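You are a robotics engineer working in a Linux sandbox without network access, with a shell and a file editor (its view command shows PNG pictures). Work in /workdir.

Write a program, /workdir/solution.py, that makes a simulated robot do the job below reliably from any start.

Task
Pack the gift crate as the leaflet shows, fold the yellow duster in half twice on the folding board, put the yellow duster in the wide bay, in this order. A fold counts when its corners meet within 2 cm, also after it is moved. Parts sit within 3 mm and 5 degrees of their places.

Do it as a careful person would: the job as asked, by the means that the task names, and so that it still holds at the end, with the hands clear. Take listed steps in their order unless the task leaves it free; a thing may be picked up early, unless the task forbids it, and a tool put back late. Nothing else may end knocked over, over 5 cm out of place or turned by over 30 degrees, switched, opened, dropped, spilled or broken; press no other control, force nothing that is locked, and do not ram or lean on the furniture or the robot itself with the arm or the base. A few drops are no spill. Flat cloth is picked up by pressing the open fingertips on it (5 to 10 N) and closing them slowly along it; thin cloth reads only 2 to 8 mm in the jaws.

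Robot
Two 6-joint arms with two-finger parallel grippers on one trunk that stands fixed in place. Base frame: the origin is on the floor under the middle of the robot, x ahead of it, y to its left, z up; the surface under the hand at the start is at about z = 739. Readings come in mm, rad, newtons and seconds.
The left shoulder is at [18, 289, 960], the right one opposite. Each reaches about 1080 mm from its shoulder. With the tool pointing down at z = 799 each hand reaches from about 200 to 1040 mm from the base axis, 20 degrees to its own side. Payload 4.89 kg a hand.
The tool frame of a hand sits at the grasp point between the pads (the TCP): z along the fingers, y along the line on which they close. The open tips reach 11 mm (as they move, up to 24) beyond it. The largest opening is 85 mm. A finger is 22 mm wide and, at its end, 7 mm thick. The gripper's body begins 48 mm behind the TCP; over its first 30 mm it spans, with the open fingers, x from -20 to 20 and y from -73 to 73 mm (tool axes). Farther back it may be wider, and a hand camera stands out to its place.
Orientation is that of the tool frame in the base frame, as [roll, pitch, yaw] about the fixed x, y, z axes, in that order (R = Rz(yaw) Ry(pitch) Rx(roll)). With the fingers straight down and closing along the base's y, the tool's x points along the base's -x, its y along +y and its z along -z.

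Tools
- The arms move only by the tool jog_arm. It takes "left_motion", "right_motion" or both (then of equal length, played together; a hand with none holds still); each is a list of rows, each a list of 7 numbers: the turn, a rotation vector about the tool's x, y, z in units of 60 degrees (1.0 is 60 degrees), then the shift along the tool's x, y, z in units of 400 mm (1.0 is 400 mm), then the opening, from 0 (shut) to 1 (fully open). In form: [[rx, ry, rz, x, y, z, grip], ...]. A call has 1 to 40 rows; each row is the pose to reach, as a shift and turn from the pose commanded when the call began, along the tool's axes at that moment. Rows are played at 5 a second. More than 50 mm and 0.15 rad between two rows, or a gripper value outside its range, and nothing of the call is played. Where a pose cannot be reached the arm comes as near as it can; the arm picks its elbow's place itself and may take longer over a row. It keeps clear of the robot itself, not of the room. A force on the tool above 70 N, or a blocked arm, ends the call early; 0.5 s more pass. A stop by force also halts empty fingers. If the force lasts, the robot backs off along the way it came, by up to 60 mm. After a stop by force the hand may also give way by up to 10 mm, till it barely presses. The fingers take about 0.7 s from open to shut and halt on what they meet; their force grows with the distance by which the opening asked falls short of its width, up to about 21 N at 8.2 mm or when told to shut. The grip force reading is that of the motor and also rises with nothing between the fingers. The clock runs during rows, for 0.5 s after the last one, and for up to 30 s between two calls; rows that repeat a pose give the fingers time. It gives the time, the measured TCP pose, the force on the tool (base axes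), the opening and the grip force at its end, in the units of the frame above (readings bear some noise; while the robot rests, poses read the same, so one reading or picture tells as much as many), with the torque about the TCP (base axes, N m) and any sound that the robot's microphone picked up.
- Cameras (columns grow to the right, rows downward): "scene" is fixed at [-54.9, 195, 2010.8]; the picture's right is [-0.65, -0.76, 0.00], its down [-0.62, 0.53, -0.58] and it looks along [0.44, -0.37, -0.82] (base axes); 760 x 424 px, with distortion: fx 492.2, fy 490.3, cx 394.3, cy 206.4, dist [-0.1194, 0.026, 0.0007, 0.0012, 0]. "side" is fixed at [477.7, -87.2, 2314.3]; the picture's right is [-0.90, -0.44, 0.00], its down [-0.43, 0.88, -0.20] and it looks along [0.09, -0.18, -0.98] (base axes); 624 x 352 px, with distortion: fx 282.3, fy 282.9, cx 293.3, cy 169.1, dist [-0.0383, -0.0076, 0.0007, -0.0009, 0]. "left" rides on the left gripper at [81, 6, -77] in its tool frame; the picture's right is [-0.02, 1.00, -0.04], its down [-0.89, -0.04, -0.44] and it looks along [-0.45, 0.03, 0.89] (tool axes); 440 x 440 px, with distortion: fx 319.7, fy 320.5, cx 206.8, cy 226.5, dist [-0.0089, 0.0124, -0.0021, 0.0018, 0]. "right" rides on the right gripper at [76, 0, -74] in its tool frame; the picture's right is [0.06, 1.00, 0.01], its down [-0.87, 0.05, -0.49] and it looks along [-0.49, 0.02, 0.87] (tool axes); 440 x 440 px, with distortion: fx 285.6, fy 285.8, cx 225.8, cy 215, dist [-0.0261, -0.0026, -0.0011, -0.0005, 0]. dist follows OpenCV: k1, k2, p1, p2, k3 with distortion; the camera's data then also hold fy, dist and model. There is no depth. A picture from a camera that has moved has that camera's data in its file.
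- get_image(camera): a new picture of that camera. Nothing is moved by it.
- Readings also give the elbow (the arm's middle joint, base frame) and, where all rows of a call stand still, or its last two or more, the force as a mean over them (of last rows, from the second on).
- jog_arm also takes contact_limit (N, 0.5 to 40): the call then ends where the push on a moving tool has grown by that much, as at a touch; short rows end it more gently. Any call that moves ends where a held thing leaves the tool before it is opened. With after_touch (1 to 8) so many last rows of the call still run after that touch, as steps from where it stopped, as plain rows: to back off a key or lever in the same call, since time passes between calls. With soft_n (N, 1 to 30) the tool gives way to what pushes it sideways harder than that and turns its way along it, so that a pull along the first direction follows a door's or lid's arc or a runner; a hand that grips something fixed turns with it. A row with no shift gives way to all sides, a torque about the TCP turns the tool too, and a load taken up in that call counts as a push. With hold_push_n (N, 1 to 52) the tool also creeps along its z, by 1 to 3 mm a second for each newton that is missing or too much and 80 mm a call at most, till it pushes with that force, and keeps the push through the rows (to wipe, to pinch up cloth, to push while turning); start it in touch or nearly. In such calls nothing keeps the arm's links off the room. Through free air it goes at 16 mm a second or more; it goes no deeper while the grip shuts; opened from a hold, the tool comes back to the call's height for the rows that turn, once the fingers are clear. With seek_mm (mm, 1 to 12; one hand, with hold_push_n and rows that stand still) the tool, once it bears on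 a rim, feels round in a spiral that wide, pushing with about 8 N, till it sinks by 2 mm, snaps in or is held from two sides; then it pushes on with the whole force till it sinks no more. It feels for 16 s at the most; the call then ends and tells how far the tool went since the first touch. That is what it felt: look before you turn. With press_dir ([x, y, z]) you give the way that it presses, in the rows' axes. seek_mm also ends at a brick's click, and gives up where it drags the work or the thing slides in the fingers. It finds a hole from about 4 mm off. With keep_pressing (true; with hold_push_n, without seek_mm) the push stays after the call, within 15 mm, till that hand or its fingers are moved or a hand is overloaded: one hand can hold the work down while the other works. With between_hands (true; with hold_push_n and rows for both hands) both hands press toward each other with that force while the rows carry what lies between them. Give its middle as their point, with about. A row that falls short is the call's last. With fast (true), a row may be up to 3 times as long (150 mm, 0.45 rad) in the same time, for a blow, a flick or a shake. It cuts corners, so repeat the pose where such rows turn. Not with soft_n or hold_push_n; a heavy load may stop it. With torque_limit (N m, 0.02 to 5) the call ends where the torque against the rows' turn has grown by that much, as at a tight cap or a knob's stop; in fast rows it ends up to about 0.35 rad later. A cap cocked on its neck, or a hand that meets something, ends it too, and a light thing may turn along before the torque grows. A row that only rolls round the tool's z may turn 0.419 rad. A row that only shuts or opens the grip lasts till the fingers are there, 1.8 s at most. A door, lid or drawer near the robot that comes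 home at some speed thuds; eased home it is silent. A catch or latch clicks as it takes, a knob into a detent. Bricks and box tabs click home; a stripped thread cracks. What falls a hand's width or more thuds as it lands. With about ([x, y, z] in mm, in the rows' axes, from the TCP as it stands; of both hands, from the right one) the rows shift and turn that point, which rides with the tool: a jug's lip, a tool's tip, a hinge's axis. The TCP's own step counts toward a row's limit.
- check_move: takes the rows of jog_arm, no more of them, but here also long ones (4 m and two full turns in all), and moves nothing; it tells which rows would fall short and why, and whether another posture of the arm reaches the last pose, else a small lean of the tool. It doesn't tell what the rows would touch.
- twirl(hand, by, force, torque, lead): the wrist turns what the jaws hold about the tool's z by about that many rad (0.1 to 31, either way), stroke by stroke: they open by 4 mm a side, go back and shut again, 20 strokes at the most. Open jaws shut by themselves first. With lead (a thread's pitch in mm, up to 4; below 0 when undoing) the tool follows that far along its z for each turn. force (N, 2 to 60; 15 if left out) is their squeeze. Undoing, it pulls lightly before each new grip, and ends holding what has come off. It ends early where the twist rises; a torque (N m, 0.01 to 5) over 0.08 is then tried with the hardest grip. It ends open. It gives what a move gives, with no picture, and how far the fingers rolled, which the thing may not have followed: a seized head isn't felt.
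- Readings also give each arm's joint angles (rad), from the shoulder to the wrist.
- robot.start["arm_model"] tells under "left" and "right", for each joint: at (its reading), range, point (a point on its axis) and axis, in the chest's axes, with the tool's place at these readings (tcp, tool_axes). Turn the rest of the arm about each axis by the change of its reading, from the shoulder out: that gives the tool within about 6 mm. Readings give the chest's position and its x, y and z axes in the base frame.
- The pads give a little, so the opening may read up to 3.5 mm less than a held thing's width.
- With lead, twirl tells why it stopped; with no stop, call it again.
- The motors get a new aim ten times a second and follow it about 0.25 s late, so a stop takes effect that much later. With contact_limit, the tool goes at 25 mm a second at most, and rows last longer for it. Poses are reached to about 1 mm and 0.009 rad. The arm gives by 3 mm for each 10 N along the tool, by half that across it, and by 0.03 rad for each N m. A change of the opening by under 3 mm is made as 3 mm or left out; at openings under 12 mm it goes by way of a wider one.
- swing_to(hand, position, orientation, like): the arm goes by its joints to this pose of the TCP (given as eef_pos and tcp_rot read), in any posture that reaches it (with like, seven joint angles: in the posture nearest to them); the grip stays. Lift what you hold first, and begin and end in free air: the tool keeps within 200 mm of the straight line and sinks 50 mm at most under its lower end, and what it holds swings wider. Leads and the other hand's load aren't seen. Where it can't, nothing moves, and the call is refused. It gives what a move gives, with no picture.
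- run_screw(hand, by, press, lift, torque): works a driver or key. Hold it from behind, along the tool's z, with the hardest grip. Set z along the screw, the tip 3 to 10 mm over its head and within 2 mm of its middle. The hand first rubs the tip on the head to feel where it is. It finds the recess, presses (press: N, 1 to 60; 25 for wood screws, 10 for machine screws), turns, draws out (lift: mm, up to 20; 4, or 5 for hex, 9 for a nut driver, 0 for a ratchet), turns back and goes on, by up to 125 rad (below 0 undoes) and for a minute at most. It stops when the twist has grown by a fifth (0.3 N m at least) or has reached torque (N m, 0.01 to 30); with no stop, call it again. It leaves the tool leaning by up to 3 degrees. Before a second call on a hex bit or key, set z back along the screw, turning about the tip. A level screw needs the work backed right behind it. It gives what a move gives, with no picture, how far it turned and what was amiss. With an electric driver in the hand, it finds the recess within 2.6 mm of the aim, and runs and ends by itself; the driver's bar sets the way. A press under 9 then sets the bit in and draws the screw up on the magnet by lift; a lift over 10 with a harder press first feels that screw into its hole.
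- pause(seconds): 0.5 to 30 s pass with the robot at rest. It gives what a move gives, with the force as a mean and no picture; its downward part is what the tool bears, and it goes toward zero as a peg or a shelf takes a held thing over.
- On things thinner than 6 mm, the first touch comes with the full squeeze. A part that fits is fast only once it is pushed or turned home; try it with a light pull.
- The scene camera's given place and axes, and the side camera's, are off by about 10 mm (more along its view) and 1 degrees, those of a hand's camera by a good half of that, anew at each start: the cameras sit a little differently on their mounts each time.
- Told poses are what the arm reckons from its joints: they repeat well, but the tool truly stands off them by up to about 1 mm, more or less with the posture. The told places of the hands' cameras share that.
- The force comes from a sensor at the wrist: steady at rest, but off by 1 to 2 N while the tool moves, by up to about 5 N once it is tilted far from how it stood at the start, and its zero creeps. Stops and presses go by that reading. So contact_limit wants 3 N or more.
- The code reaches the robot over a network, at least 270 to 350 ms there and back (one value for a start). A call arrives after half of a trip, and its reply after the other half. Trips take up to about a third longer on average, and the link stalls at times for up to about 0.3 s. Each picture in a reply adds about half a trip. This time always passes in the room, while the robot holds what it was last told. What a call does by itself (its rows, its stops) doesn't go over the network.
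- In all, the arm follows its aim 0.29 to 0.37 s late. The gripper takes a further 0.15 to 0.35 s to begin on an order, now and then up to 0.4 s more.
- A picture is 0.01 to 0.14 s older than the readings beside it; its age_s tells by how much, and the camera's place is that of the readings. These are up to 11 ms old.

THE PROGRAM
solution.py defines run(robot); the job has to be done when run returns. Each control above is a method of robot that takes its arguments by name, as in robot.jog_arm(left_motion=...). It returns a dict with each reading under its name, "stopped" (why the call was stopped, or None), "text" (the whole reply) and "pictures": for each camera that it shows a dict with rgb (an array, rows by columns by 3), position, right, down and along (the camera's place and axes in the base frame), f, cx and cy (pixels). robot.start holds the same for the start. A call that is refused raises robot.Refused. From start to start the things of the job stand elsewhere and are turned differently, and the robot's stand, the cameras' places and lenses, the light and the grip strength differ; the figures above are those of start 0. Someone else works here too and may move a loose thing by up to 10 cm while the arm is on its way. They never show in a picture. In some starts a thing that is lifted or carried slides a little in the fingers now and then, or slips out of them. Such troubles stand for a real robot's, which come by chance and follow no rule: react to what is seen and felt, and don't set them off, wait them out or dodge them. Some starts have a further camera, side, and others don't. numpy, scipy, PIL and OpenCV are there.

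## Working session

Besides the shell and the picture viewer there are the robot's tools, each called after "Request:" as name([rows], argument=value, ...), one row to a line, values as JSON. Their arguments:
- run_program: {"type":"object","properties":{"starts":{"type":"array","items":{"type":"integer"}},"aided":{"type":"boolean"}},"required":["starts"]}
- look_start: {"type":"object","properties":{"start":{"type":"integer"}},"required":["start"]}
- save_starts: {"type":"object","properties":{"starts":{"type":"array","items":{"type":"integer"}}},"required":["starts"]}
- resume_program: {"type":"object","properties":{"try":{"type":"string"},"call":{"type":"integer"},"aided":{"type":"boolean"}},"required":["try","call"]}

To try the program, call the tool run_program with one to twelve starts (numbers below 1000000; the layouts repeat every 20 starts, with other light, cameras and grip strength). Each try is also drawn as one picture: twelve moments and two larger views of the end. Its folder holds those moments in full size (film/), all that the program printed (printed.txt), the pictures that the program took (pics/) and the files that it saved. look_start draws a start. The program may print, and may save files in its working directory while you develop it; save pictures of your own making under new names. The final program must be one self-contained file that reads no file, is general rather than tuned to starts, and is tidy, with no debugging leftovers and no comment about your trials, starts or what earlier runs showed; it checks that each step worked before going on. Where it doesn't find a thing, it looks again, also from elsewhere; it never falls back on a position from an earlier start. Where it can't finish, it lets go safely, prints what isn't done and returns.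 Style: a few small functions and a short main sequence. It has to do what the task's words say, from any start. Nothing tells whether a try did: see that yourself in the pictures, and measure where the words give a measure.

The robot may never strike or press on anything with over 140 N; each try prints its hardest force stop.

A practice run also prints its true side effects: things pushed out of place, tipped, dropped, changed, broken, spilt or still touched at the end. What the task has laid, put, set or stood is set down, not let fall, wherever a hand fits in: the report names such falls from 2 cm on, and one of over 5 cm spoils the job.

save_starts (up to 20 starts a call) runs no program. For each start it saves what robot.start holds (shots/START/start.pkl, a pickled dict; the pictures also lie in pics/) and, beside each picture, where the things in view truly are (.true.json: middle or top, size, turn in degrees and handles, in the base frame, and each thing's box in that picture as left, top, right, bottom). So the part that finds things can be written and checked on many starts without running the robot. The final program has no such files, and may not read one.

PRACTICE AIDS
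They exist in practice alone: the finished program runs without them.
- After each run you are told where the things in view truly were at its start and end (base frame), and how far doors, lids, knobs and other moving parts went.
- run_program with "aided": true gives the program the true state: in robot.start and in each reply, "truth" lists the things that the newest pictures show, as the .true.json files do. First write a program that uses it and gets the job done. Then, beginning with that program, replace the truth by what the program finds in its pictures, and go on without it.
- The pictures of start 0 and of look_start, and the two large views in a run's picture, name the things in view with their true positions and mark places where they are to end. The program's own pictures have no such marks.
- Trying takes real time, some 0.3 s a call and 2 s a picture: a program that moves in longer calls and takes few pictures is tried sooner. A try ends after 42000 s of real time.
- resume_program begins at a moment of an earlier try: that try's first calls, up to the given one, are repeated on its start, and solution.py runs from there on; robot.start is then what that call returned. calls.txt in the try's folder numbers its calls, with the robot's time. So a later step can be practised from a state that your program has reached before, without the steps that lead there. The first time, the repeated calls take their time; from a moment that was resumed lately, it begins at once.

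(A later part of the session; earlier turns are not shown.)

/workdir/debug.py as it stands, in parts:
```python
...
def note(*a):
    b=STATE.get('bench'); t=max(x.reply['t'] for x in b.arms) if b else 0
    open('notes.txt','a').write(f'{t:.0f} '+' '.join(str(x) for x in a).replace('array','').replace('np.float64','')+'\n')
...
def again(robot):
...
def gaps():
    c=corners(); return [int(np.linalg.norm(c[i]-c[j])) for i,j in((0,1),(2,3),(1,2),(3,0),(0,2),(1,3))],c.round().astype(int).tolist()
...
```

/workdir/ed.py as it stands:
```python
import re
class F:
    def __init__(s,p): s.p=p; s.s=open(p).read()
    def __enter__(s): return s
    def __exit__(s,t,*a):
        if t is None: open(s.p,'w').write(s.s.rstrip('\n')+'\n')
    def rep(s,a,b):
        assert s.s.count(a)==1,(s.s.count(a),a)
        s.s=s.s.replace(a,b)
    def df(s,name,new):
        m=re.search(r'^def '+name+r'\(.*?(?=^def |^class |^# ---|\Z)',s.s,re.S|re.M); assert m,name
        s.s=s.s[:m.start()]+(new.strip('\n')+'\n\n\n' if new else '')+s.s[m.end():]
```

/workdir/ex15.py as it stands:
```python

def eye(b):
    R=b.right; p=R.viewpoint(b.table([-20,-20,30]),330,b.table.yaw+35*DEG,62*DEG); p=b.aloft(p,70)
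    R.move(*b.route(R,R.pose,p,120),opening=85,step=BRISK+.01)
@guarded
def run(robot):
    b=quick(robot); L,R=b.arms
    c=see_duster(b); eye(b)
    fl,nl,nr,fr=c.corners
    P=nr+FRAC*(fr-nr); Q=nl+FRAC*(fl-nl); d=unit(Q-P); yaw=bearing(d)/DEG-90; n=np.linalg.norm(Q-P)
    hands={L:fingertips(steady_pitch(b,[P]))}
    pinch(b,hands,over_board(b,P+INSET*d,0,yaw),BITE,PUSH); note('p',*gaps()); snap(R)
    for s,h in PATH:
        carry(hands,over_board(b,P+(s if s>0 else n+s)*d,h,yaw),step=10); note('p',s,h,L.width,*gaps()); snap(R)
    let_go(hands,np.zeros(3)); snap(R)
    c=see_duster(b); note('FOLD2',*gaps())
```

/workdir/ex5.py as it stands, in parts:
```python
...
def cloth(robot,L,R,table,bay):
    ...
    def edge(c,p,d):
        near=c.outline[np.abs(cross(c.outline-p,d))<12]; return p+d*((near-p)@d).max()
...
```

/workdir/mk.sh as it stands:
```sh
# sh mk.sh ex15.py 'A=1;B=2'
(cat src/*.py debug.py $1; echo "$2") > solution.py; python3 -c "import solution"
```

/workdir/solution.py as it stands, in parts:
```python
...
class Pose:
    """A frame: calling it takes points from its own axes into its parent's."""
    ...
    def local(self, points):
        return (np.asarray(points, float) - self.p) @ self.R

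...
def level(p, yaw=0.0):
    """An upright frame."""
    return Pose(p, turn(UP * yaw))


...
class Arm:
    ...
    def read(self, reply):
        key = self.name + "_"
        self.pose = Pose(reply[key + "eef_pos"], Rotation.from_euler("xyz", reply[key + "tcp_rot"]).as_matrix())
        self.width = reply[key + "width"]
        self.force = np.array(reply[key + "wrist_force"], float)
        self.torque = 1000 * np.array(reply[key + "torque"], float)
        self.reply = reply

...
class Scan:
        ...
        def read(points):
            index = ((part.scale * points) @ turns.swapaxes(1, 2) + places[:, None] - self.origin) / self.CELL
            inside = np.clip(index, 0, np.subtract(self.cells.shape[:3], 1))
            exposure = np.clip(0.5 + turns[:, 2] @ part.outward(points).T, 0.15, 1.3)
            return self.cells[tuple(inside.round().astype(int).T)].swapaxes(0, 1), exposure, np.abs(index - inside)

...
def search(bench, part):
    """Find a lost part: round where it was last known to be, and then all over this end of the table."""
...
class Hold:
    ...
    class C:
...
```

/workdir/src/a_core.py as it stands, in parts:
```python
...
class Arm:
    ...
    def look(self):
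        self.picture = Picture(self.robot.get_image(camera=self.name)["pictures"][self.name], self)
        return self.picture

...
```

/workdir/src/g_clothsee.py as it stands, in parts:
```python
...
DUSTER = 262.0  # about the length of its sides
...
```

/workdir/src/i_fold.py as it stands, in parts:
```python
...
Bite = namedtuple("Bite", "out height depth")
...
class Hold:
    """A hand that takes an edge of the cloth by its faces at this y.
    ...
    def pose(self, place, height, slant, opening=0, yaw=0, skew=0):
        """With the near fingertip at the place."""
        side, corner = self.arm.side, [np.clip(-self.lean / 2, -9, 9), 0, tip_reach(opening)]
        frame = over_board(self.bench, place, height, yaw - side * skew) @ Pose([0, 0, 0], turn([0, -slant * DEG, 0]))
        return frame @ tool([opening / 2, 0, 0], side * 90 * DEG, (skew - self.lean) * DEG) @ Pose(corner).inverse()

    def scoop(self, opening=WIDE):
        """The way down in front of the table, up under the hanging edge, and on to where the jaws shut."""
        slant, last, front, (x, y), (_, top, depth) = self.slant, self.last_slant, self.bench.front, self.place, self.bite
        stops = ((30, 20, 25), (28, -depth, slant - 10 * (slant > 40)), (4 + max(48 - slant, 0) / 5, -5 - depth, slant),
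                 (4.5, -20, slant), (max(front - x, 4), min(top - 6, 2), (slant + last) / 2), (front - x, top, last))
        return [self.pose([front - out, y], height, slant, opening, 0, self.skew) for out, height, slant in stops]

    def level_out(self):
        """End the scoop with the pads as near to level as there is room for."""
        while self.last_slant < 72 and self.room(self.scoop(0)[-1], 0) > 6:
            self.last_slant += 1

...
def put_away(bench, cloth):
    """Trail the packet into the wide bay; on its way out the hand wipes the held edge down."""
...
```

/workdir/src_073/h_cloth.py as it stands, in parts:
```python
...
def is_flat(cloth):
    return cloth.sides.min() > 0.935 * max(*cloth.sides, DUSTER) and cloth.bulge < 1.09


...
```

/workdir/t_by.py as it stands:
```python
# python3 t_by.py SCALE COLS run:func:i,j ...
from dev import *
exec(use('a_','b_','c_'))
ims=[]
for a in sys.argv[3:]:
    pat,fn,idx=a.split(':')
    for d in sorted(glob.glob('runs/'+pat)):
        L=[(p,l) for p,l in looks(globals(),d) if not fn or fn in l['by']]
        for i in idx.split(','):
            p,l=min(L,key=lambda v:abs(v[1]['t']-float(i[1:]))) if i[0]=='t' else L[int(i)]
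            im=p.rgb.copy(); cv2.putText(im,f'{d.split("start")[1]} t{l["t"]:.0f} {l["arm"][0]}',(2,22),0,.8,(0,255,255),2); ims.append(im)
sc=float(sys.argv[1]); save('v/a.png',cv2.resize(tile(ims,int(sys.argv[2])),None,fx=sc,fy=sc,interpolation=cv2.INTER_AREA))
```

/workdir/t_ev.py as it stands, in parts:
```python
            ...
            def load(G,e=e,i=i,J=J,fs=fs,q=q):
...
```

View /workdir/v/a.png

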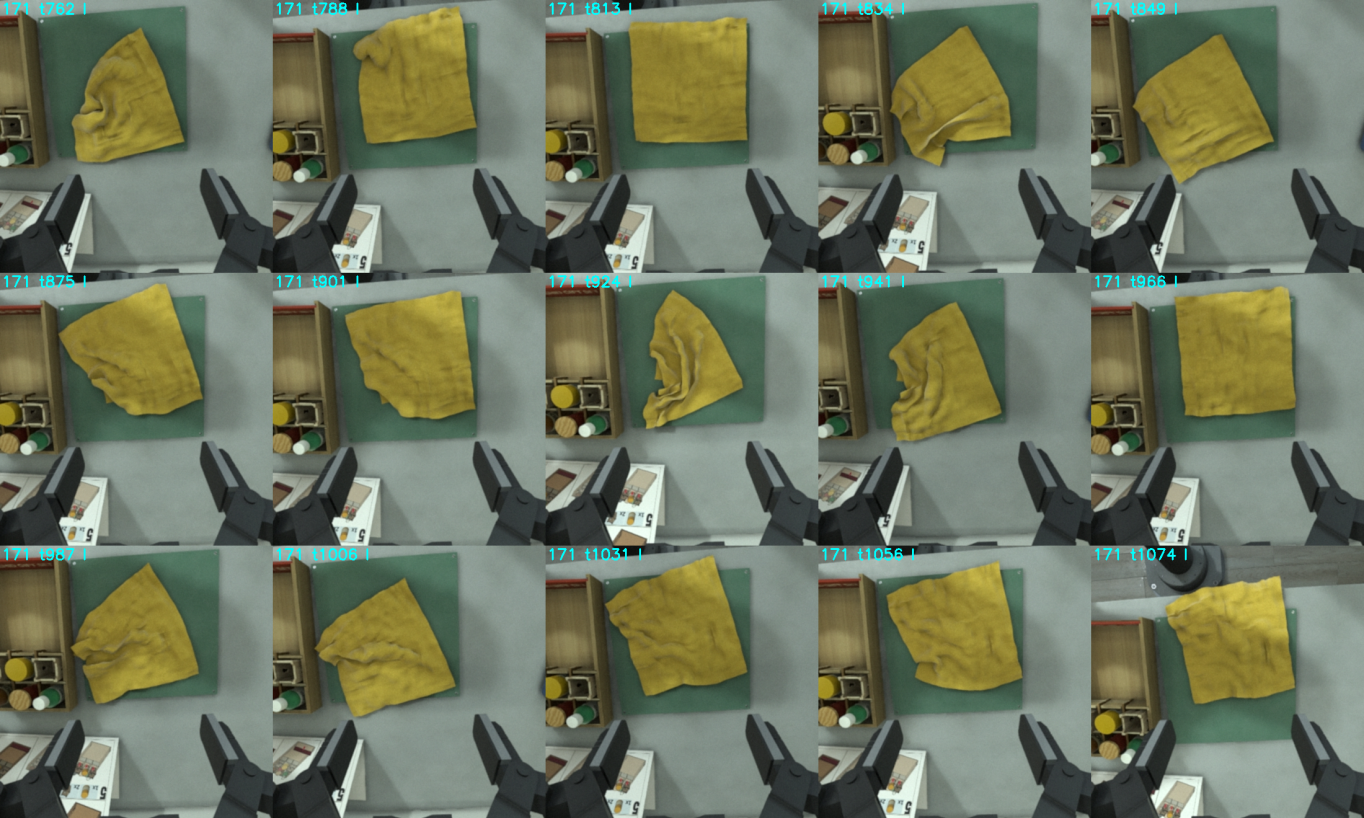

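```bash
cd /workdir && cat > t_r.py <<'E'
import sys,glob,re,pickle
from solution import *
for pat in sys.argv[1:]:
  for r in sorted(glob.glob('runs/'+pat)):
    N=open(r+'/notes.txt').read().split('\n'); q=pickle.load(open(r+'/state.pkl','rb')); T=level(q['table'][:3],q['table'][3]); C=Pose(*q['crate'][:2]); s=q['crate'][2]
    print(r[5:],'wall',T.local(C(np.array([[-151,88,0],[151,88,0]])*s))[:,:2].round().tolist()); n=0
    for l in N:
        if '  see' in l: see=l; n+=1
        elif 'ROUND' in l:
            w=re.findall(r'-?[\d.]+',see); print('   ',w[0],'T' if n>2 else ' ',w[1],'b',w[4],'y',w[5],' '.join(w[6:])); n=0
        elif re.search('FLAT|ROLLED|PUT BACK|ON END|FOLD1',l): print('   ',l[:45]); n=0
E
python3 t_r.py 081_start176 081_start172 081_start178 081_start188 079_start160; python3 t_r.py 081_start171 | head -24
```

```text
081_start176 wall [[-179.0, -200.0], [133.0, -217.0]]
    767 T 0.89 b 1.158 y 31 178 257 260 238
    795   0.93 b 1.118 y 1 228 239 263 254
    858 T 0.85 b 1.097 y 18 256 251 192 258
    886   0.91 b 1.052 y 1 259 244 252 246
    948 T 0.96 b 1.054 y 4 256 242 267 261
    1012 T 0.85 b 1.055 y 19 264 259 199 257
    1040   0.83 b 1.041 y 12 264 255 202 258
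    1074 FLAT False -204.0 60
    1113 ROLLED [240, 261, 215, 228, 362, 303] [[
    1213 T 0.94 b 1.036 y 4 261 243 266 262
    1239   0.96 b 1.032 y -1 266 245 264 263
    1302 T 0.85 b 1.123 y 22 264 256 174 261
    1328   0.83 b 1.114 y 14 265 256 172 261
    1390 T 0.96 b 1.045 y 3 257 244 267 260
    1452 T 0.84 b 1.073 y 22 266 264 182 260
    1479   0.83 b 1.073 y 16 266 260 181 258
    1506 FLAT False -204.0 60
    1529 ROLLED [233, 233, 208, 260, 356, 300] [[
    1626 T 0.89 b 1.032 y 4 260 247 248 259
    1654 FLAT False -204.0 60
    1761 FOLD1 [3, 3, 243, 244, 247, 241] [[43, -
081_start172 wall [[-165.0, -180.0], [140.0, -228.0]]
    814 T 0.96 b 1.113 y 35 224 254 258 259
    842   0.97 b 1.048 y 2 269 249 262 264
    913 T 0.92 b 1.077 y 13 256 255 228 261
    942   0.91 b 1.07 y 4 258 257 224 263
    1013 T 0.96 b 1.055 y 1 259 249 267 264
    1083 T 0.88 b 1.073 y 15 264 264 205 255
    1109   0.94 b 1.048 y 3 262 263 242 258
    1109 FLAT False -204.5 0
    1172 PUT BACK
    1292 T 0.97 b 1.038 y 5 266 252 265 260
    1292 FLAT True -204.5 0
    1434 FOLD1 [2, 3, 251, 254, 253, 252] [[45, -
081_start178 wall [[-175.0, -222.0], [151.0, -162.0]]
    769 T 0.72 b 1.081 y 36 257 227 235 152
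    795   0.83 b 1.055 y 34 254 225 234 221
    862 T 0.88 b 1.079 y 3 262 257 207 245
    888   0.94 b 1.063 y -1 260 261 230 247
    961 T 0.85 b 1.014 y 8 260 205 246 262
    1032 T 0.97 b 1.052 y -2 260 239 266 260
    1060   1.0 b 1.051 y 2 260 241 266 263
    1060 FLAT False -203.5 50
    1177 FOLD1 [9, 2, 261, 265, 265, 262] [[32, 1
081_start188 wall [[-158.0, -164.0], [172.0, -198.0]]
    870 T 0.84 b 1.116 y 13 233 258 259 196
    898   0.88 b 1.099 y 7 266 259 255 193
    972 T 0.91 b 1.078 y 6 259 248 233 260
    1003   0.96 b 1.074 y -2 258 245 260 256
    1003 FLAT True -204.5 40
    1120 FOLD1 [258, 251, 11, 8, 257, 252] [[35, 
079_start160 wall [[-149.0, -172.0], [146.0, -229.0]]
    785 T 0.77 b 1.138 y 3 263 194 194 262
    811   0.78 b 1.133 y 2 261 191 202 264
    882 T 0.9 b 1.064 y 6 263 220 253 256
    910   0.97 b 1.059 y 3 263 252 259 251
    910 FLAT True -205.0 20
    1050 FOLD1 [256, 251, 5, 10, 260, 246] [[35, 
081_start171 wall [[-155.0, -167.0], [170.0, -184.0]]
    788 T 0.9 b 1.089 y 7 259 236 217 258
    813   0.95 b 1.042 y -1 261 244 257 262
    875 T 0.83 b 1.172 y 19 258 250 185 223
    901   0.86 b 1.163 y 8 255 249 207 218
    966 T 0.94 b 1.053 y 1 255 238 258 259
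    1031 T 0.88 b 1.053 y 16 260 253 226 243
    1056   0.86 b 1.123 y 12 255 248 193 248
    1056 FLAT False -205.5 20
    1074 ROLLED [243, 261, 233, 248, 352, 344] [[
    1170 T 0.94 b 1.044 y 4 256 235 264 260
    1198   0.96 b 1.039 y -1 261 241 263 261
    1262 T 0.82 b 1.159 y 15 258 255 182 221
    1287   0.86 b 1.09 y 9 258 254 217 221
    1348 T 0.95 b 1.045 y 2 257 237 261 261
    1412 T 0.84 b 1.131 y 19 258 248 203 221
    1437   0.84 b 1.111 y 14 257 247 234 203
    1437 FLAT False -205.5 20
    1455 ROLLED [217, 260, 231, 224, 351, 305] [[
    1553 T 0.96 b 1.037 y 0 259 242 260 260
    1579   0.95 b 1.038 y -2 261 239 260 262
    1641 T 0.85 b 1.116 y 15 259 248 181 253
    1664   0.85 b 1.098 y 10 259 247 213 227
    1727 T 0.94 b 1.047 y 1 251 240 263 257
```

```bash
cd /workdir && for r in runs/07[2-9]_* runs/081_*; do [ -f $r/notes.txt ] && x=$(sed -n '/FOLD2/,$p' $r/notes.txt | grep -E 'hold right|took' | awk '{ if ($2=="took") printf "w%s ",$3; else printf "(%s %s/%s/%s) ",$4,$5,$6,$7}') && [ -n "$x" ] && echo "${r:5} $x"; done | awk '{printf "%s | ",$0; if (NR%3==0) print ""}'; python3 t_by.py 0.8 4 '081_start149::t1275,t1297,t1313' '081_start173:take_edge:-1' '079_start149:take_edge:-3' '081_start172:take_edge:-1' '081_start188:take_edge:-1' '081_start162:take_edge:-1'
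```

```text
072_start34 (-70 25/15/48) w2.4  | 072_start35 (-73 25/15/48) w3.2  | 072_start36 (-75 0/0/48) w2.2  | 
072_start39 (-72 25/0/56) w2.9  | 072_start41 (-69 25/0/56) w2.9  | 072_start44 (-74 15/0/40) w2.3  | 
072_start45 (-75 25/15/40) w2.8  | 072_start49 (-69 25/15/40) w2.4  | 072_start50 (-70 15/15/48) w2.2  | 
072_start62 (-67 25/0/30) w2.9  | 072_start73 (-72 25/0/48) w3.1  | 072_start83 (-74 25/15/40) w3.2  | 
073_start103 (-72 25/15/40)  | 073_start51 (-72 0/0/48)  | 073_start52 (-70 25/0/40) (-67 25/0/40) (-69 25/0/40) (-69 25/0/40) (-66 25/0/40) (-64 25/0/40) (-66 25/0/40)  | 
073_start54 (-72 25/15/48) (-69 25/15/48) (-70 25/15/48)  | 073_start56 (-70 0/0/48) (-72 0/0/48) (-66 0/0/48) (-68 0/0/48) (-68 0/0/48)  | 073_start58 (-70 25/15/40)  | 
073_start64 (-72 15/0/40) (-72 15/0/40)  | 073_start65 (-73 25/15/40) (-72 25/15/40) (-72 25/15/40) (-72 25/15/40)  | 073_start68 (-72 25/15/40) (-71 25/15/40)  | 
073_start69 (-75 25/0/40) (-72 25/15/40) (-69 25/15/40) (-66 25/15/40)  | 073_start70 (-71 15/0/40)  | 073_start82 (-69 15/0/36) (-69 15/0/36) (-70 15/0/40)  | 
076_start120 (-70 25/0/56) w3.2  | 076_start122 (-69 15/0/40) (-82 15/0/40) w2.7  | 076_start123 (-66 25/15/40) w12.8  | 
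076_start124 (-68 15/0/40) w1.5  | 076_start125 (-70 25/15/40) w2.7  | 076_start130 (-69 15/15/48) w2.4  | 
076_start131 (-69 0/0/48) w2.8  | 076_start132 (-71 25/15/40) w3.7  | 076_start133 (-74 25/0/48) w3.5  | 
076_start138 (-72 25/15/40) w2.0  | 077_start140 (-69 25/0/56) w2.9  | 077_start141 (-68 25/0/56) w2.7  | 
077_start142 (-70 15/0/36) w2.8  | 077_start144 (-72 15/0/40) w2.3  | 077_start145 (-74 25/15/40) w2.9  | 
077_start146 (-74 25/15/48) w3.2  | 077_start147 (-73 25/0/56) w2.7  | 077_start148 (-70 25/15/40) w3.3  | 
077_start149 (-72 25/0/40) w12.0 (-82 25/0/40) w12.0 (-76 25/0/40) w11.6  | 077_start150 (-70 15/15/48) w2.9  | 077_start151 (-70 0/0/48) w2.4  | 
079_start141 (-68 25/0/56) w4.1  | 079_start143 (-72 25/15/40) w2.8  | 079_start147 (-72 25/0/56) w3.1  | 
079_start149 (-75 25/0/40) w11.6 (-86 25/0/40) w0.0 (-77 25/0/40) w0.0  | 079_start156 (-73 0/0/48) w3.0  | 079_start160 (-70 25/0/56) w2.8  | 
079_start164 (-73 15/0/40) w2.9  | 079_start165 (-73 25/15/40) w2.8  | 079_start166 (-70 25/15/48) w2.9  | 
079_start168 (-74 25/15/40) w2.9  | 079_start170 (-72 15/0/40) w3.2  | 081_start149 (-76 25/0/40) w13.6  | 
081_start162 (-72 15/0/40) w2.8  | 081_start172 (-71 25/15/40) w2.9  | 081_start173 (-69 25/0/48) w3.2  | 
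081_start174 (-71 25/15/48) w3.6  | 081_start175 (-74 25/15/48) w2.8  | 081_start176 (-73 0/0/48) w2.9  | 
081_start177 (-73 25/0/48) w2.4  | 081_start178 (-73 25/15/40) w2.9  | 081_start179 (-68 25/0/56) w3.1  | 
081_start188 (-72 25/15/40) w3.5  | 
```

View /workdir/v/a.png

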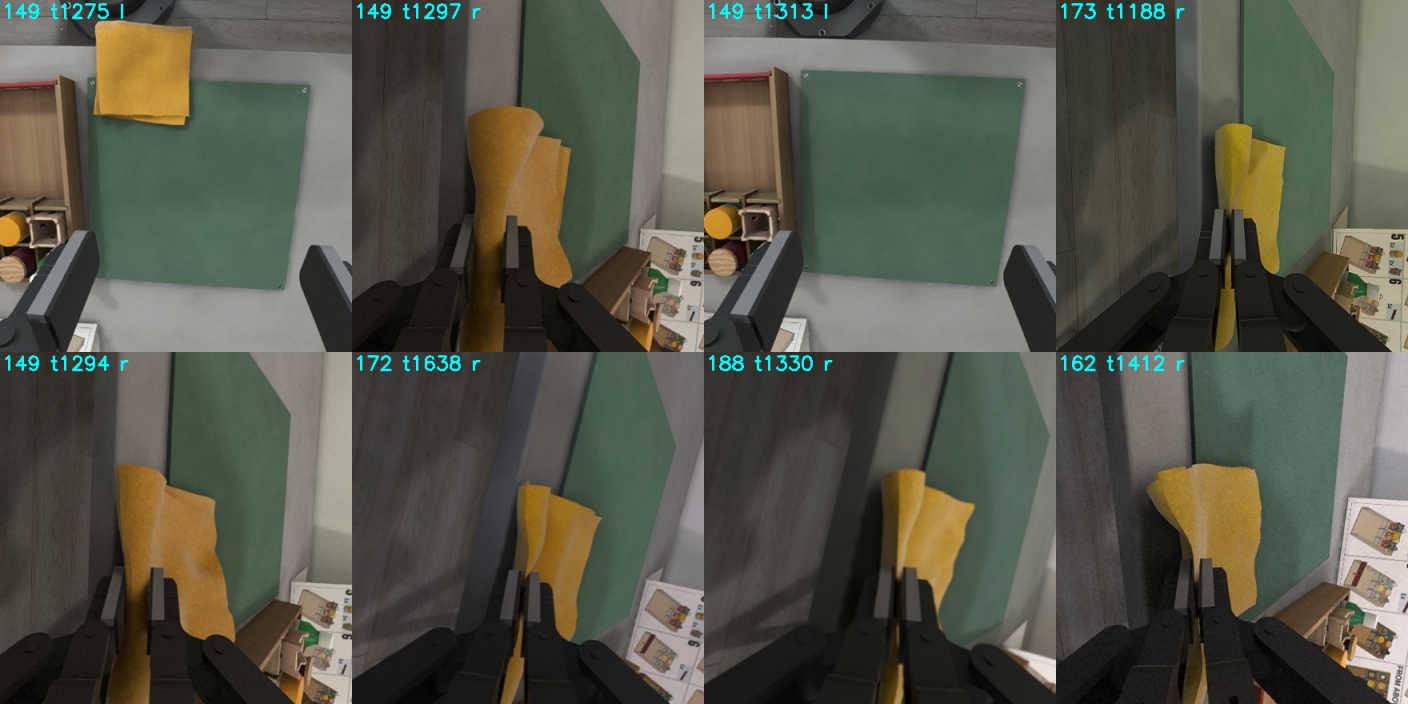

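```bash
cd /workdir && for r in 076_start123 076_start124 076_start138; do sed -n '/FOLD2/,$p' runs/$r/notes.txt | grep -v -E '  load|  see' | cut -c1-130; done; grep -n -E ' 129[0-9]\.| 128[0-9]\.' runs/081_start149/calls.txt;  grep -n -E ' 129[0-9]\.| 128[0-9]\.' runs/079_start149/calls.txt
```

```text
978 FOLD2 [9, 9, 9, 7, 4, 5] [[41, -13, 3], [33, -18, 5], [43, -16, 6], [34, -13, 6]]
1009 hold right -66 25 15 40 8
1020 !! right None [4.66 0.96 7.5 ] insist shut
1020 >> right hand OOR: row 1 (row 1: the arm would meet the robot's body; short by 4.0 mm and 0.0 rad)
1020 took 12.8 [9, 10, 9, 7, 5, 6] [[-98, -2, 3], [-104, -8, 5], [-95, -5, 6], [-105, -2, 6]]
1022 c 12.8 [9, 10, 4, 13, 5, 7] [[-110, 3, 3], [-117, -3, 4], [-113, -2, 5], [-123, 1, 6]]
1024 c 12.8 [10, 10, 5, 13, 6, 6] [[-135, -1, 3], [-141, -10, 4], [-136, -7, 5], [-146, -7, 6]]
1026 c 12.8 [9, 9, 5, 11, 5, 6] [[-158, -13, 3], [-160, -22, 4], [-157, -18, 5], [-166, -21, 6]]
1028 c 12.8 [10, 9, 5, 12, 6, 6] [[-168, -23, 5], [-167, -33, 7], [-166, -28, 7], [-173, -33, 10]]
1029 c 12.5 [9, 8, 4, 10, 7, 5] [[-191, -58, -2], [-183, -62, 2], [-185, -58, 2], [-188, -66, 3]]
1031 c 2.5 [10, 11, 3, 15, 10, 8] [[-193, -90, -1], [-184, -90, 5], [-186, -86, 6], [-184, -98, 8]]
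1033 c 2.5 [8, 11, 3, 12, 8, 8] [[-179, -116, 4], [-171, -113, 5], [-173, -111, 6], [-167, -120, 8]]
1036 c 2.5 [10, 14, 3, 14, 10, 11] [[-149, -151, 7], [-140, -144, 8], [-143, -142, 8], [-136, -154, 14]]
1037 c 2.5 [14, 16, 3, 15, 15, 13] [[-147, -151, 12], [-136, -141, 13], [-138, -138, 12], [-135, -150, 23]]
1039 c 2.5 [18, 23, 5, 20, 23, 21] [[-150, -161, 31], [-138, -147, 29], [-134, -144, 27], [-132, -163, 41]]
1041 c 2.5 [16, 30, 10, 26, 25, 27] [[-157, -191, 40], [-146, -181, 48], [-137, -176, 46], [-135, -206, 44]]
1043 c 2.5 [14, 26, 10, 22, 24, 23] [[-131, -208, 32], [-130, -198, 21], [-124, -194, 13], [-128, -220, 14]]
1044 c 2.5 [14, 27, 10, 23, 23, 26] [[-133, -216, 30], [-131, -206, 19], [-124, -204, 12], [-130, -231, 13]]
1055 END [14, 23, 10, 20, 23, 22] [[-133, -216, 30], [-131, -206, 19], [-124, -204, 12], [-130, -227, 13]]
1243 FOLD2 [16, 9, 9, 14, 9, 5] [[37, 65, 6], [29, 80, 6], [37, 74, 8], [28, 76, 9]]
1272 hold right -68 15 0 40 -3
1281 !! right None [ 4.65 -0.79  5.2 ] insist shut
1281 >> right hand OOR: row 2 (row 2: the arm would meet the robot's body; short by 7.0 mm and 0.0 rad)
1281 took 1.5 [16, 9, 8, 15, 10, 5] [[-97, -22, 6], [-102, -6, 6], [-97, -12, 8], [-106, -9, 8]]
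1283 c 1.5 [16, 10, 8, 15, 10, 5] [[-97, -22, 6], [-103, -6, 6], [-97, -12, 8], [-107, -10, 8]]
1285 c 1.5 [16, 10, 8, 15, 10, 4] [[-109, -22, 6], [-118, -8, 6], [-111, -12, 8], [-121, -12, 8]]
1287 c 1.5 [15, 10, 8, 15, 9, 4] [[-124, -22, 6], [-137, -13, 6], [-129, -14, 8], [-139, -17, 8]]
1288 c 1.5 [16, 13, 8, 19, 10, 8] [[-130, -24, 6], [-145, -17, 6], [-137, -17, 8], [-149, -23, 8]]
1290 c 1.5 [17, 18, 9, 23, 9, 12] [[-132, -26, 6], [-147, -19, 6], [-138, -19, 8], [-154, -27, 13]]
1292 c 1.5 [16, 17, 9, 21, 9, 11] [[-148, -36, 6], [-164, -35, 5], [-156, -32, 8], [-167, -46, 10]]
1294 c 1.5 [16, 17, 9, 22, 9, 11] [[-157, -48, 6], [-173, -54, 5], [-166, -47, 8], [-172, -64, 10]]
1296 c 1.5 [15, 34, 8, 37, 8, 27] [[-143, -98, 6], [-153, -110, 6], [-151, -101, 8], [-144, -135, 10]]
1298 c 1.5 [16, 43, 9, 47, 8, 38] [[-124, -100, 6], [-137, -110, 6], [-132, -103, 8], [-131, -143, 26]]
1299 c 1.5 [14, 42, 8, 46, 5, 38] [[-116, -125, 6], [-127, -134, 6], [-121, -128, 7], [-125, -160, 34]]
1302 c 1.5 [16, 44, 18, 42, 25, 34] [[-103, -165, 17], [-115, -158, 24], [-105, -144, 32], [-126, -179, 50]]
1303 c 1.5 [12, 36, 10, 35, 8, 29] [[-101, -188, 35], [-113, -185, 34], [-107, -188, 41], [-123, -198, 10]]
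1305 c 1.5 [13, 41, 9, 42, 7, 36] [[-96, -188, 13], [-109, -188, 14], [-101, -188, 19], [-123, -221, 7]]
1316 END [13, 42, 10, 42, 8, 36] [[-96, -188, 12], [-109, -188, 14], [-100, -188, 19], [-123, -221, 7]]
1377 FOLD2 [5, 6, 7, 6, 7, 3] [[38, 50, 5], [36, 45, 6], [43, 44, 6], [37, 45, 9]]
1410 hold right -72 25 15 40 23
1421 took 2.0 [5, 4, 7, 12, 7, 9] [[-107, -8, 5], [-109, -12, 6], [-102, -14, 6], [-100, -17, 9]]
1424 c 2.0 [6, 5, 6, 12, 7, 8] [[-123, -5, 5], [-126, -11, 6], [-120, -12, 5], [-120, -16, 9]]
1426 c 2.0 [6, 5, 6, 12, 8, 8] [[-147, -8, 5], [-147, -14, 6], [-141, -14, 5], [-139, -18, 8]]
1427 c 2.0 [5, 4, 5, 11, 7, 8] [[-166, -18, 5], [-165, -24, 6], [-160, -22, 6], [-157, -24, 8]]
1429 c 2.0 [6, 5, 6, 13, 8, 10] [[-184, -34, 1], [-181, -39, 3], [-176, -35, 4], [-172, -37, 8]]
1431 c 2.0 [6, 5, 6, 13, 8, 10] [[-194, -55, 0], [-189, -59, 2], [-186, -54, 3], [-182, -54, 7]]
1433 c 2.0 [6, 5, 7, 13, 9, 9] [[-196, -76, 0], [-191, -79, 2], [-189, -72, 3], [-186, -71, 7]]
1435 c 2.0 [6, 6, 6, 14, 9, 10] [[-191, -100, 0], [-185, -99, 2], [-186, -93, 3], [-183, -90, 8]]
1437 c 2.0 [5, 7, 6, 12, 7, 9] [[-170, -159, 5], [-165, -159, 6], [-166, -153, 5], [-163, -152, 12]]
1439 c 2.0 [7, 21, 4, 26, 8, 22] [[-168, -169, 5], [-162, -168, 7], [-163, -164, 9], [-159, -171, 29]]
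1440 c 2.0 [13, 33, 7, 45, 20, 35] [[-147, -206, 4], [-147, -194, 11], [-149, -188, 13], [-149, -188, 46]]
1443 c 2.0 [9, 14, 3, 15, 11, 12] [[-145, -230, 6], [-138, -226, 12], [-139, -225, 15], [-134, -238, 13]]
1445 c 2.0 [7, 17, 3, 15, 9, 16] [[-138, -240, 6], [-132, -236, 7], [-131, -234, 10], [-129, -251, 13]]
1446 c 2.0 [7, 18, 4, 18, 9, 18] [[-130, -244, 6], [-124, -242, 7], [-123, -240, 11], [-122, -258, 14]]
1458 END [7, 18, 2, 15, 8, 16] [[-130, -244, 6], [-123, -241, 7], [-124, -238, 8], [-123, -256, 12]]
658:658 1280.6 s check_move
659:659 1281.0 s check_move
660:660 1281.5 s check_move
661:661 1286.5 s jog_arm
662:662 1289.5 s jog_arm
663:663 1291.2 s jog_arm
664:664 1293.2 s jog_arm
665:665 1295.2 s jog_arm
666:666 1297.2 s jog_arm
667:667 1297.6 s get_image
668:668 1299.0 s jog_arm
637:637 1283.6 s jog_arm
638:638 1286.7 s jog_arm
639:639 1288.2 s jog_arm
640:640 1290.2 s jog_arm
641:641 1291.6 s jog_arm
642:642 1293.6 s jog_arm
643:643 1294.0 s get_image
644:644 1295.4 s jog_arm
645:645 1297.3 s jog_arm
646:646 1299.8 s jog_arm
```

```bash
cd /workdir && python3 - <<'E'
from ed import F
with F('src/h_cloth.py') as f:
    f.df('is_flat','''def is_flat(cloth):
    """Whether all its sides are at full length; the near one is wavy where it hangs over the board's edge."""
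    return (cloth.sides + [0, 10, 0, 0]).min() > 0.935 * max(*cloth.sides, DUSTER) and cloth.bulge < 1.09
''')
E
cat > ex35.py <<'E'

@guarded
def run(robot):
    b=again(robot); b.front=-204.5; STATE['eye']=b.arms
    b.left.rest=b.left.pose; b.right.opening=0
    y=b.table.local(b.right.pose([-9,0,24]))[1]
    h=Hold(b,b.right,y,Bite(-2,18,22),25,0,40); h.level_out(); b.right.look(); note(y,b.right.width,(h.scoop(0)[-1].p-b.right.pose.p))
    globals()['take_packet']=lambda *a:h
    put_away(b,None); note('END',*gaps())
E
sh mk.sh ex35.py ''
```

```text
(no output)
```

Request:
resume_program(try="079_start149", call=643, aided=true)

```text
start 149: the program ran to its end; ended at 1335 s after 24 calls; force stops 0; side effects: none; picture: runs/082_start149/film.png
truly, at the start (base frame, mm): long pale divider middle [815.0, 8.0, 759.0], turned -76.0 degrees; short dark divider middle [750.0, -8.0, 759.0], turned -76.0 degrees; long pale divider middle [848.0, 17.0, 759.0], turned -76.0 degrees; short dark divider middle [782.0, 0.0, 759.0], turned -76.0 degrees; name board middle [718.0, -20.0, 759.0], turned -74.0 degrees; feed bottle middle [556.0, 21.0, 779.0], turned -100.0 degrees; twine spool middle [654.0, 51.0, 766.0], turned -46.0 degrees; oil bottle middle [523.0, -22.0, 779.0], turned 119.0 degrees; seedling pot middle [662.0, -104.0, 766.0], turned 113.0 degrees; wax jar middle [618.0, -32.0, 765.0], turned 8.0 degrees; seedling pot middle [596.0, -119.0, 766.0], turned -68.0 degrees; yellow duster middle [552.0, 456.0, 755.0], its own corners [[612.0, 560.0, 754.0], [643.0, 504.0, 740.0], [478.0, 364.0, 740.0], [450.0, 503.0, 740.0]], 38% lying open; folding board top [560.0, 471.0, 740.0], turned -76.0 degrees; wide bay top [567.0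, 201.0, 741.0], turned -73.0 degrees; gift crate middle [622.0, 218.0, 758.0], turned -73.0 degrees
truly, at the end (base frame, mm): long pale divider middle [708.0, 244.0, 760.0], turned -73.0 degrees; short dark divider middle [696.0, 268.0, 760.0], turned 17.0 degrees; long pale divider middle [653.0, 227.0, 760.0], turned -73.0 degrees; short dark divider middle [712.0, 216.0, 760.0], turned 17.0 degrees; name board middle [487.0, 177.0, 760.0], turned -73.0 degrees; feed bottle middle [718.0, 306.0, 784.0], turned -67.0 degrees; twine spool middle [736.0, 252.0, 772.0], turned -27.0 degrees; oil bottle middle [751.0, 198.0, 784.0], turned 137.0 degrees; seedling pot middle [696.0, 182.0, 772.0], turned 17.0 degrees; wax jar middle [680.0, 235.0, 771.0], turned -5.0 degrees; seedling pot middle [664.0, 287.0, 772.0], turned -73.0 degrees; yellow duster middle [566.0, 196.0, 746.0], its own corners [[481.0, 227.0, 742.0], [498.0, 229.0, 746.0], [482.0, 226.0, 741.0], [487.0, 229.0, 742.0]], 26% lying open; folding board top [560.0, 471.0, 740.0], turned -76.0 degrees; wide bay top [567.0, 201.0, 741.0], turned -73.0 degrees; gift crate middle [623.0, 218.0, 758.0], turned -73.0 degrees; leaflet middle [982.0, 222.0, 859.0], turned -73.0 degrees
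```

```bash
cd /workdir; cut -c1-140 runs/082_start149/notes.txt; sed -n '/PACKED/,/FOLD1/p' runs/081_start149/notes.txt | grep -E 'FLAT|over|hold|took|PUT|ROLL|ON END| p |AIM|pat|FOLD' | cut -c1-170
```

```text
1296 -73.94991640858684 11.6 [0.07 0.06 0.55]
1299 c 11.6 [15, 7, 17, 5, 2, 12] [[-126, -13, 6], [-133, -25, 10], [-124, -11, 5], [-124, -18, 6]]
1301 c 11.6 [15, 6, 17, 4, 2, 12] [[-147, -16, 6], [-151, -30, 10], [-147, -14, 5], [-145, -20, 6]]
1303 c 11.6 [16, 6, 17, 5, 1, 12] [[-172, -26, 3], [-170, -41, 9], [-172, -25, 2], [-168, -30, 4]]
1305 c 11.6 [16, 6, 16, 6, 1, 12] [[-189, -41, 1], [-182, -55, 7], [-189, -41, 0], [-183, -44, 1]]
1307 c 11.2 [15, 6, 16, 5, 1, 12] [[-196, -60, 1], [-184, -69, 7], [-196, -60, 0], [-190, -60, 1]]
1309 c 11.2 [15, 6, 16, 5, 1, 11] [[-194, -80, 1], [-181, -85, 7], [-195, -80, 0], [-189, -79, 1]]
1311 c 9.9 [14, 7, 14, 6, 1, 10] [[-184, -87, 4], [-170, -87, 9], [-184, -88, 3], [-179, -83, 4]]
1313 c 9.9 [12, 6, 12, 5, 1, 8] [[-148, -109, 6], [-136, -110, 9], [-148, -110, 5], [-143, -106, 6]]
1315 c 9.9 [12, 7, 13, 6, 1, 10] [[-141, -122, 6], [-131, -127, 12], [-141, -123, 5], [-135, -120, 5]]
1316 c 9.9 [16, 8, 20, 5, 6, 14] [[-139, -150, 10], [-129, -149, 23], [-138, -154, 5], [-134, -148, 9]]
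1319 c 9.9 [21, 5, 21, 6, 1, 15] [[-136, -192, 9], [-115, -196, 15], [-134, -191, 8], [-129, -190, 10]]
1320 c 4.8 [18, 6, 18, 6, 2, 12] [[-134, -202, 7], [-117, -203, 12], [-134, -205, 6], [-128, -202, 7]]
1322 c 4.8 [18, 5, 18, 6, 1, 12] [[-136, -217, 7], [-118, -217, 12], [-135, -219, 6], [-129, -217, 7]]
1334 END [17, 5, 17, 6, 1, 11] [[-136, -217, 7], [-119, -220, 11], [-135, -219, 6], [-129, -217, 7]]
806 FLAT True -204.0 50
828 ROLLED [228, 204, 250, 249, 333, 327] [[27, -85, 5], [-200, -67, 0], [-173, 181, 0], [31, 165, 5]]
962 FLAT True -204.0 50
982 over [24.  7.] [240, 254, 256, 248, 363, 343] [[-222, -71, -12], [-211, 168, 4], [46, 173, 1], [26, -81, 6]]
1001 over [25. 18.] [239, 254, 256, 248, 361, 343] [[-222, -77, -13], [-221, 161, 2], [36, 176, 0], [26, -78, 6]]
1015 hold right -47 45 30 56 12
1025 took 1.5 [241, 253, 255, 253, 364, 345] [[-227, -77, 24], [-220, 163, 3], [35, 175, 0], [27, -79, 6]]
1034 hold left 131 45 0 56 -27
1044 took 1.5 [244, 254, 255, 228, 347, 346] [[-201, -79, 37], [-220, 164, 11], [35, 174, 1], [25, -80, 6]]
1049 p 0.2 [1.5, 1.5] [246, 255, 218, 210, 337, 322] [[-173, -79, 77], [-171, 167, 71], [36, 175, 1], [25, -80, 6]]
1052 p 0.53 [1.5, 1.5] [257, 253, 188, 179, 323, 306] [[-96, -83, 140], [-92, 175, 133], [41, 174, 1], [24, -79, 6]]
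1054 p 0.6 [1.5, 1.5] [257, 253, 171, 158, 309, 297] [[-72, -82, 133], [-75, 175, 126], [42, 174, 1], [23, -79, 6]]
1056 p 0.8 [1.5, 1.5] [263, 253, 110, 98, 281, 275] [[-23, -84, 93], [-26, 180, 87], [42, 174, 1], [23, -79, 6]]
1058 p 0.95 [1.5, 1.5] [264, 253, 65, 59, 267, 265] [[6, -84, 63], [7, 181, 56], [42, 174, 1], [24, -79, 6]]
1060 p 1 [1.5, 1.5] [266, 252, 39, 32, 261, 261] [[15, -83, 39], [19, 183, 31], [42, 174, 1], [27, -78, 9]]
1060 AIM [([14.6, -52.8], [15.6, -52.8]), ([15.5, 151.1], [16.5, 151.1])]
1062 p 1 [1.5, 1.5] [267, 253, 38, 33, 262, 262] [[17, -84, 40], [20, 184, 31], [43, 175, 1], [28, -78, 9]]
1069 p 1.09 [15.5, 15.5] [254, 254, 11, 19, 255, 253] [[44, -79, 15], [33, 175, 7], [43, 176, 1], [27, -78, 7]]
1071 p 1.05 [15.5, 15.5] [254, 254, 11, 19, 255, 253] [[44, -79, 15], [33, 175, 7], [43, 176, 1], [27, -78, 7]]
1088 pat [254, 254, 11, 18, 255, 253] [[45, -79, 13], [33, 175, 7], [43, 176, 1], [28, -78, 6]]
1095 pat [256, 256, 12, 19, 258, 253] [[45, -80, 13], [35, 176, 8], [44, 178, 1], [27, -78, 6]]
1099 FOLD1 [256, 256, 12, 19, 258, 253] [[45, -80, 13], [35, 176, 8], [44, 178, 1], [27, -78, 6]]
```

```bash
cd /workdir && cat t_q.py; cat > t_o.py <<'E'
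import glob,re,sys,ast,numpy as np
np.set_printoptions(suppress=True,precision=2,linewidth=150)
AIMS={'079':(-12.5,-15,-19.5,-7.5,1.5,-2)}
def C(l): return np.array(ast.literal_eval(l[l.index('[['):]),float)
R=[];R2=[]
for pat in sys.argv[1:]:
  for r in sorted(glob.glob(f'runs/{pat}_start*')):
    N=open(r+'/notes.txt').read().split('\n'); A=np.subtract((-11,-18,-20,-6,3,.5),AIMS.get(pat,(-11,-18,-20,-6,3,.5)))
    for tag in('FOLD1','FOLD2'):
        k=[i for i,l in enumerate(N) if tag in l]
        if not k: continue
        o=[i for i in range(k[0]) if ' over [' in N[i]][-1]; ov=list(map(float,re.findall(r'-?\d+',N[o].split('[')[1]))); c0=C(N[o]); c1=C(N[k[0]])
        H=[l.split()[2:7] for l in N[o:k[0]] if ' hold ' in l]; W=[float(l.split()[2]) for l in N[o:k[0]] if ' took ' in l]
        near=np.argsort(c0[:,0])[:2]; far=np.argsort(c0[:,0])[2:]
        if tag=='FOLD1':
            near=near[np.argsort(c0[near,1])]; far=far[np.argsort(c0[far,1])]
            for s in(0,1): R.append([int(r[-3:]),s,ov[s],c0[near[s],2],c0[far[s],0]-c0[near[s],0],*map(int,H[s][2:]),W[s],*(c1[near[s]]-c1[far[s]])[:2]+A[[s,3+s]]])
        else: R2.append([int(r[-3:]),H[0][0]=='left',ov[0],c0[near,2].mean(),*map(int,H[0][2:]),W[0],*(c1[near].mean(0)-c1[far].mean(0))[:2]+A[[2,5]]])
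R=np.array(R);R2=np.array(R2)
for s in(0,1):
    X=R[R[:,1]==s]; print('RL'[s],X[:,-2:].mean(0),X[:,-2:].std(0),np.polyfit(X[:,2],X[:,-2],1),np.corrcoef(X[:,2:].T)[-2]); print(X[np.argsort(X[:,-2])][[0,1,2,-3,-2,-1]].round().astype(int))
for s in (0,1): X=R2[R2[:,1]==s]; print('F2','RL'[s],len(X),X[:,-2:].mean(0),X[:,-2:].std(0),np.corrcoef(X[:,2:].T)[-2])
E
python3 t_o.py 079 081
```

```text
import sys,glob,re,ast,numpy as np
def C(l): return np.array(ast.literal_eval(l[l.rindex('[['):]))
for r in sys.argv[1:]:
  for d in sorted(glob.glob(f'runs/{r}_start*')):
    L=open(d+'/notes.txt').read().split('\n')
    i1=[i for i,l in enumerate(L) if 'FOLD1' in l]; i2=[i for i,l in enumerate(L) if 'FOLD2' in l]
    if not i1: continue
    c0=C([l for l in L[:i1[0]] if ' over ' in l][-1]); c1=C(L[i1[0]])
    far=sorted(np.argsort(-c0[:,0])[:2],key=lambda k:c0[k,1]); near=sorted(np.argsort(c0[:,0])[:2],key=lambda k:c0[k,1])
    f=lambda v:'%4d%4d'%tuple(v[:2])
    cl=C([l for l in L[:i1[0]] if ' p 1 ' in l][-1])
    o=d[5:].replace('_start','_').ljust(8)+'held R'+f(cl[near[0]]-cl[far[0]])+' L'+f(cl[near[1]]-cl[far[1]])+' | F1 R'+f(c1[near[0]]-c1[far[0]])+' L'+f(c1[near[1]]-c1[far[1]])
    if i2:
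        c0=C([l for l in L[:i2[0]] if ' over ' in l][-1]); c2=C(L[i2[0]]); k=int(c0[far[1],0]>c0[far[0],0])
        b,bt,t,tt=far[k],near[k],near[1-k],far[1-k]
        o+=' | pre'+f(c0[bt]-c0[b])+f(c0[t]-c0[tt])+' | F2 layers'+f(c2[bt]-c2[b])+','+f(c2[t]-c2[b])+','+f(c2[tt]-c2[b])+' '+[l for l in L[:i2[0]] if ' hold ' in l][-1].split()[2][0]
    print(o)
R [ 1.34 -0.34] [5.06 4.07] [ 0.51 -8.61] [ 0.43 -0.42 -0.15 -0.05 -0.23  0.14  0.11  1.   -0.03]
[[149   0  12  -1 260  45  30  56   2  -8  -4]
 [166   0  14  -5 248  15  15  48   2  -6   0]
 [168   0  18 -13 251  30  30  40   2  -6   2]
 [156   0  21 -18 254   0   0  48   2   6   4]
 [173   0  17  -8 259  30   0  48   2   7   4]
 [149   0  25 -13 248  45  30  56   2  18  -2]]
L [ 0.55 -0.75] [5.31 3.89] [ 0.22 -2.91] [ 0.14 -0.49 -0.17  0.11  0.12   nan -0.26  1.   -0.03]
[[188   1   9   1 255  45   0  56   2 -11   2]
 [149   1  18   2 257  45   0  56   2  -9  -2]
 [160   1  21 -11 253  45   0  56   2  -6  -4]
 [168   1  15 -10 257  45   0  56   2   7  -2]
 [149   1  16  -4 250  45   0  56   2   8   6]
 [141   1  12  -5 259  45   0  56   2   8  -2]]
F2 R 10 [ 2. -1.] [2.78 2.66] [-0.33  0.02 -0.06  0.3  -0.19 -0.3   1.   -0.29]
F2 L 12 [-1.71 -0.79] [4.21 5.23] [-0.29 -0.41 -0.54 -0.35   nan -0.65  1.   -0.5 ]
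numpy/lib/_function_base_impl.py:3065: RuntimeWarning: invalid value encountered in divide
  c /= stddev[:, None]
numpy/lib/_function_base_impl.py:3066: RuntimeWarning: invalid value encountered in divide
  c /= stddev[None, :]
```

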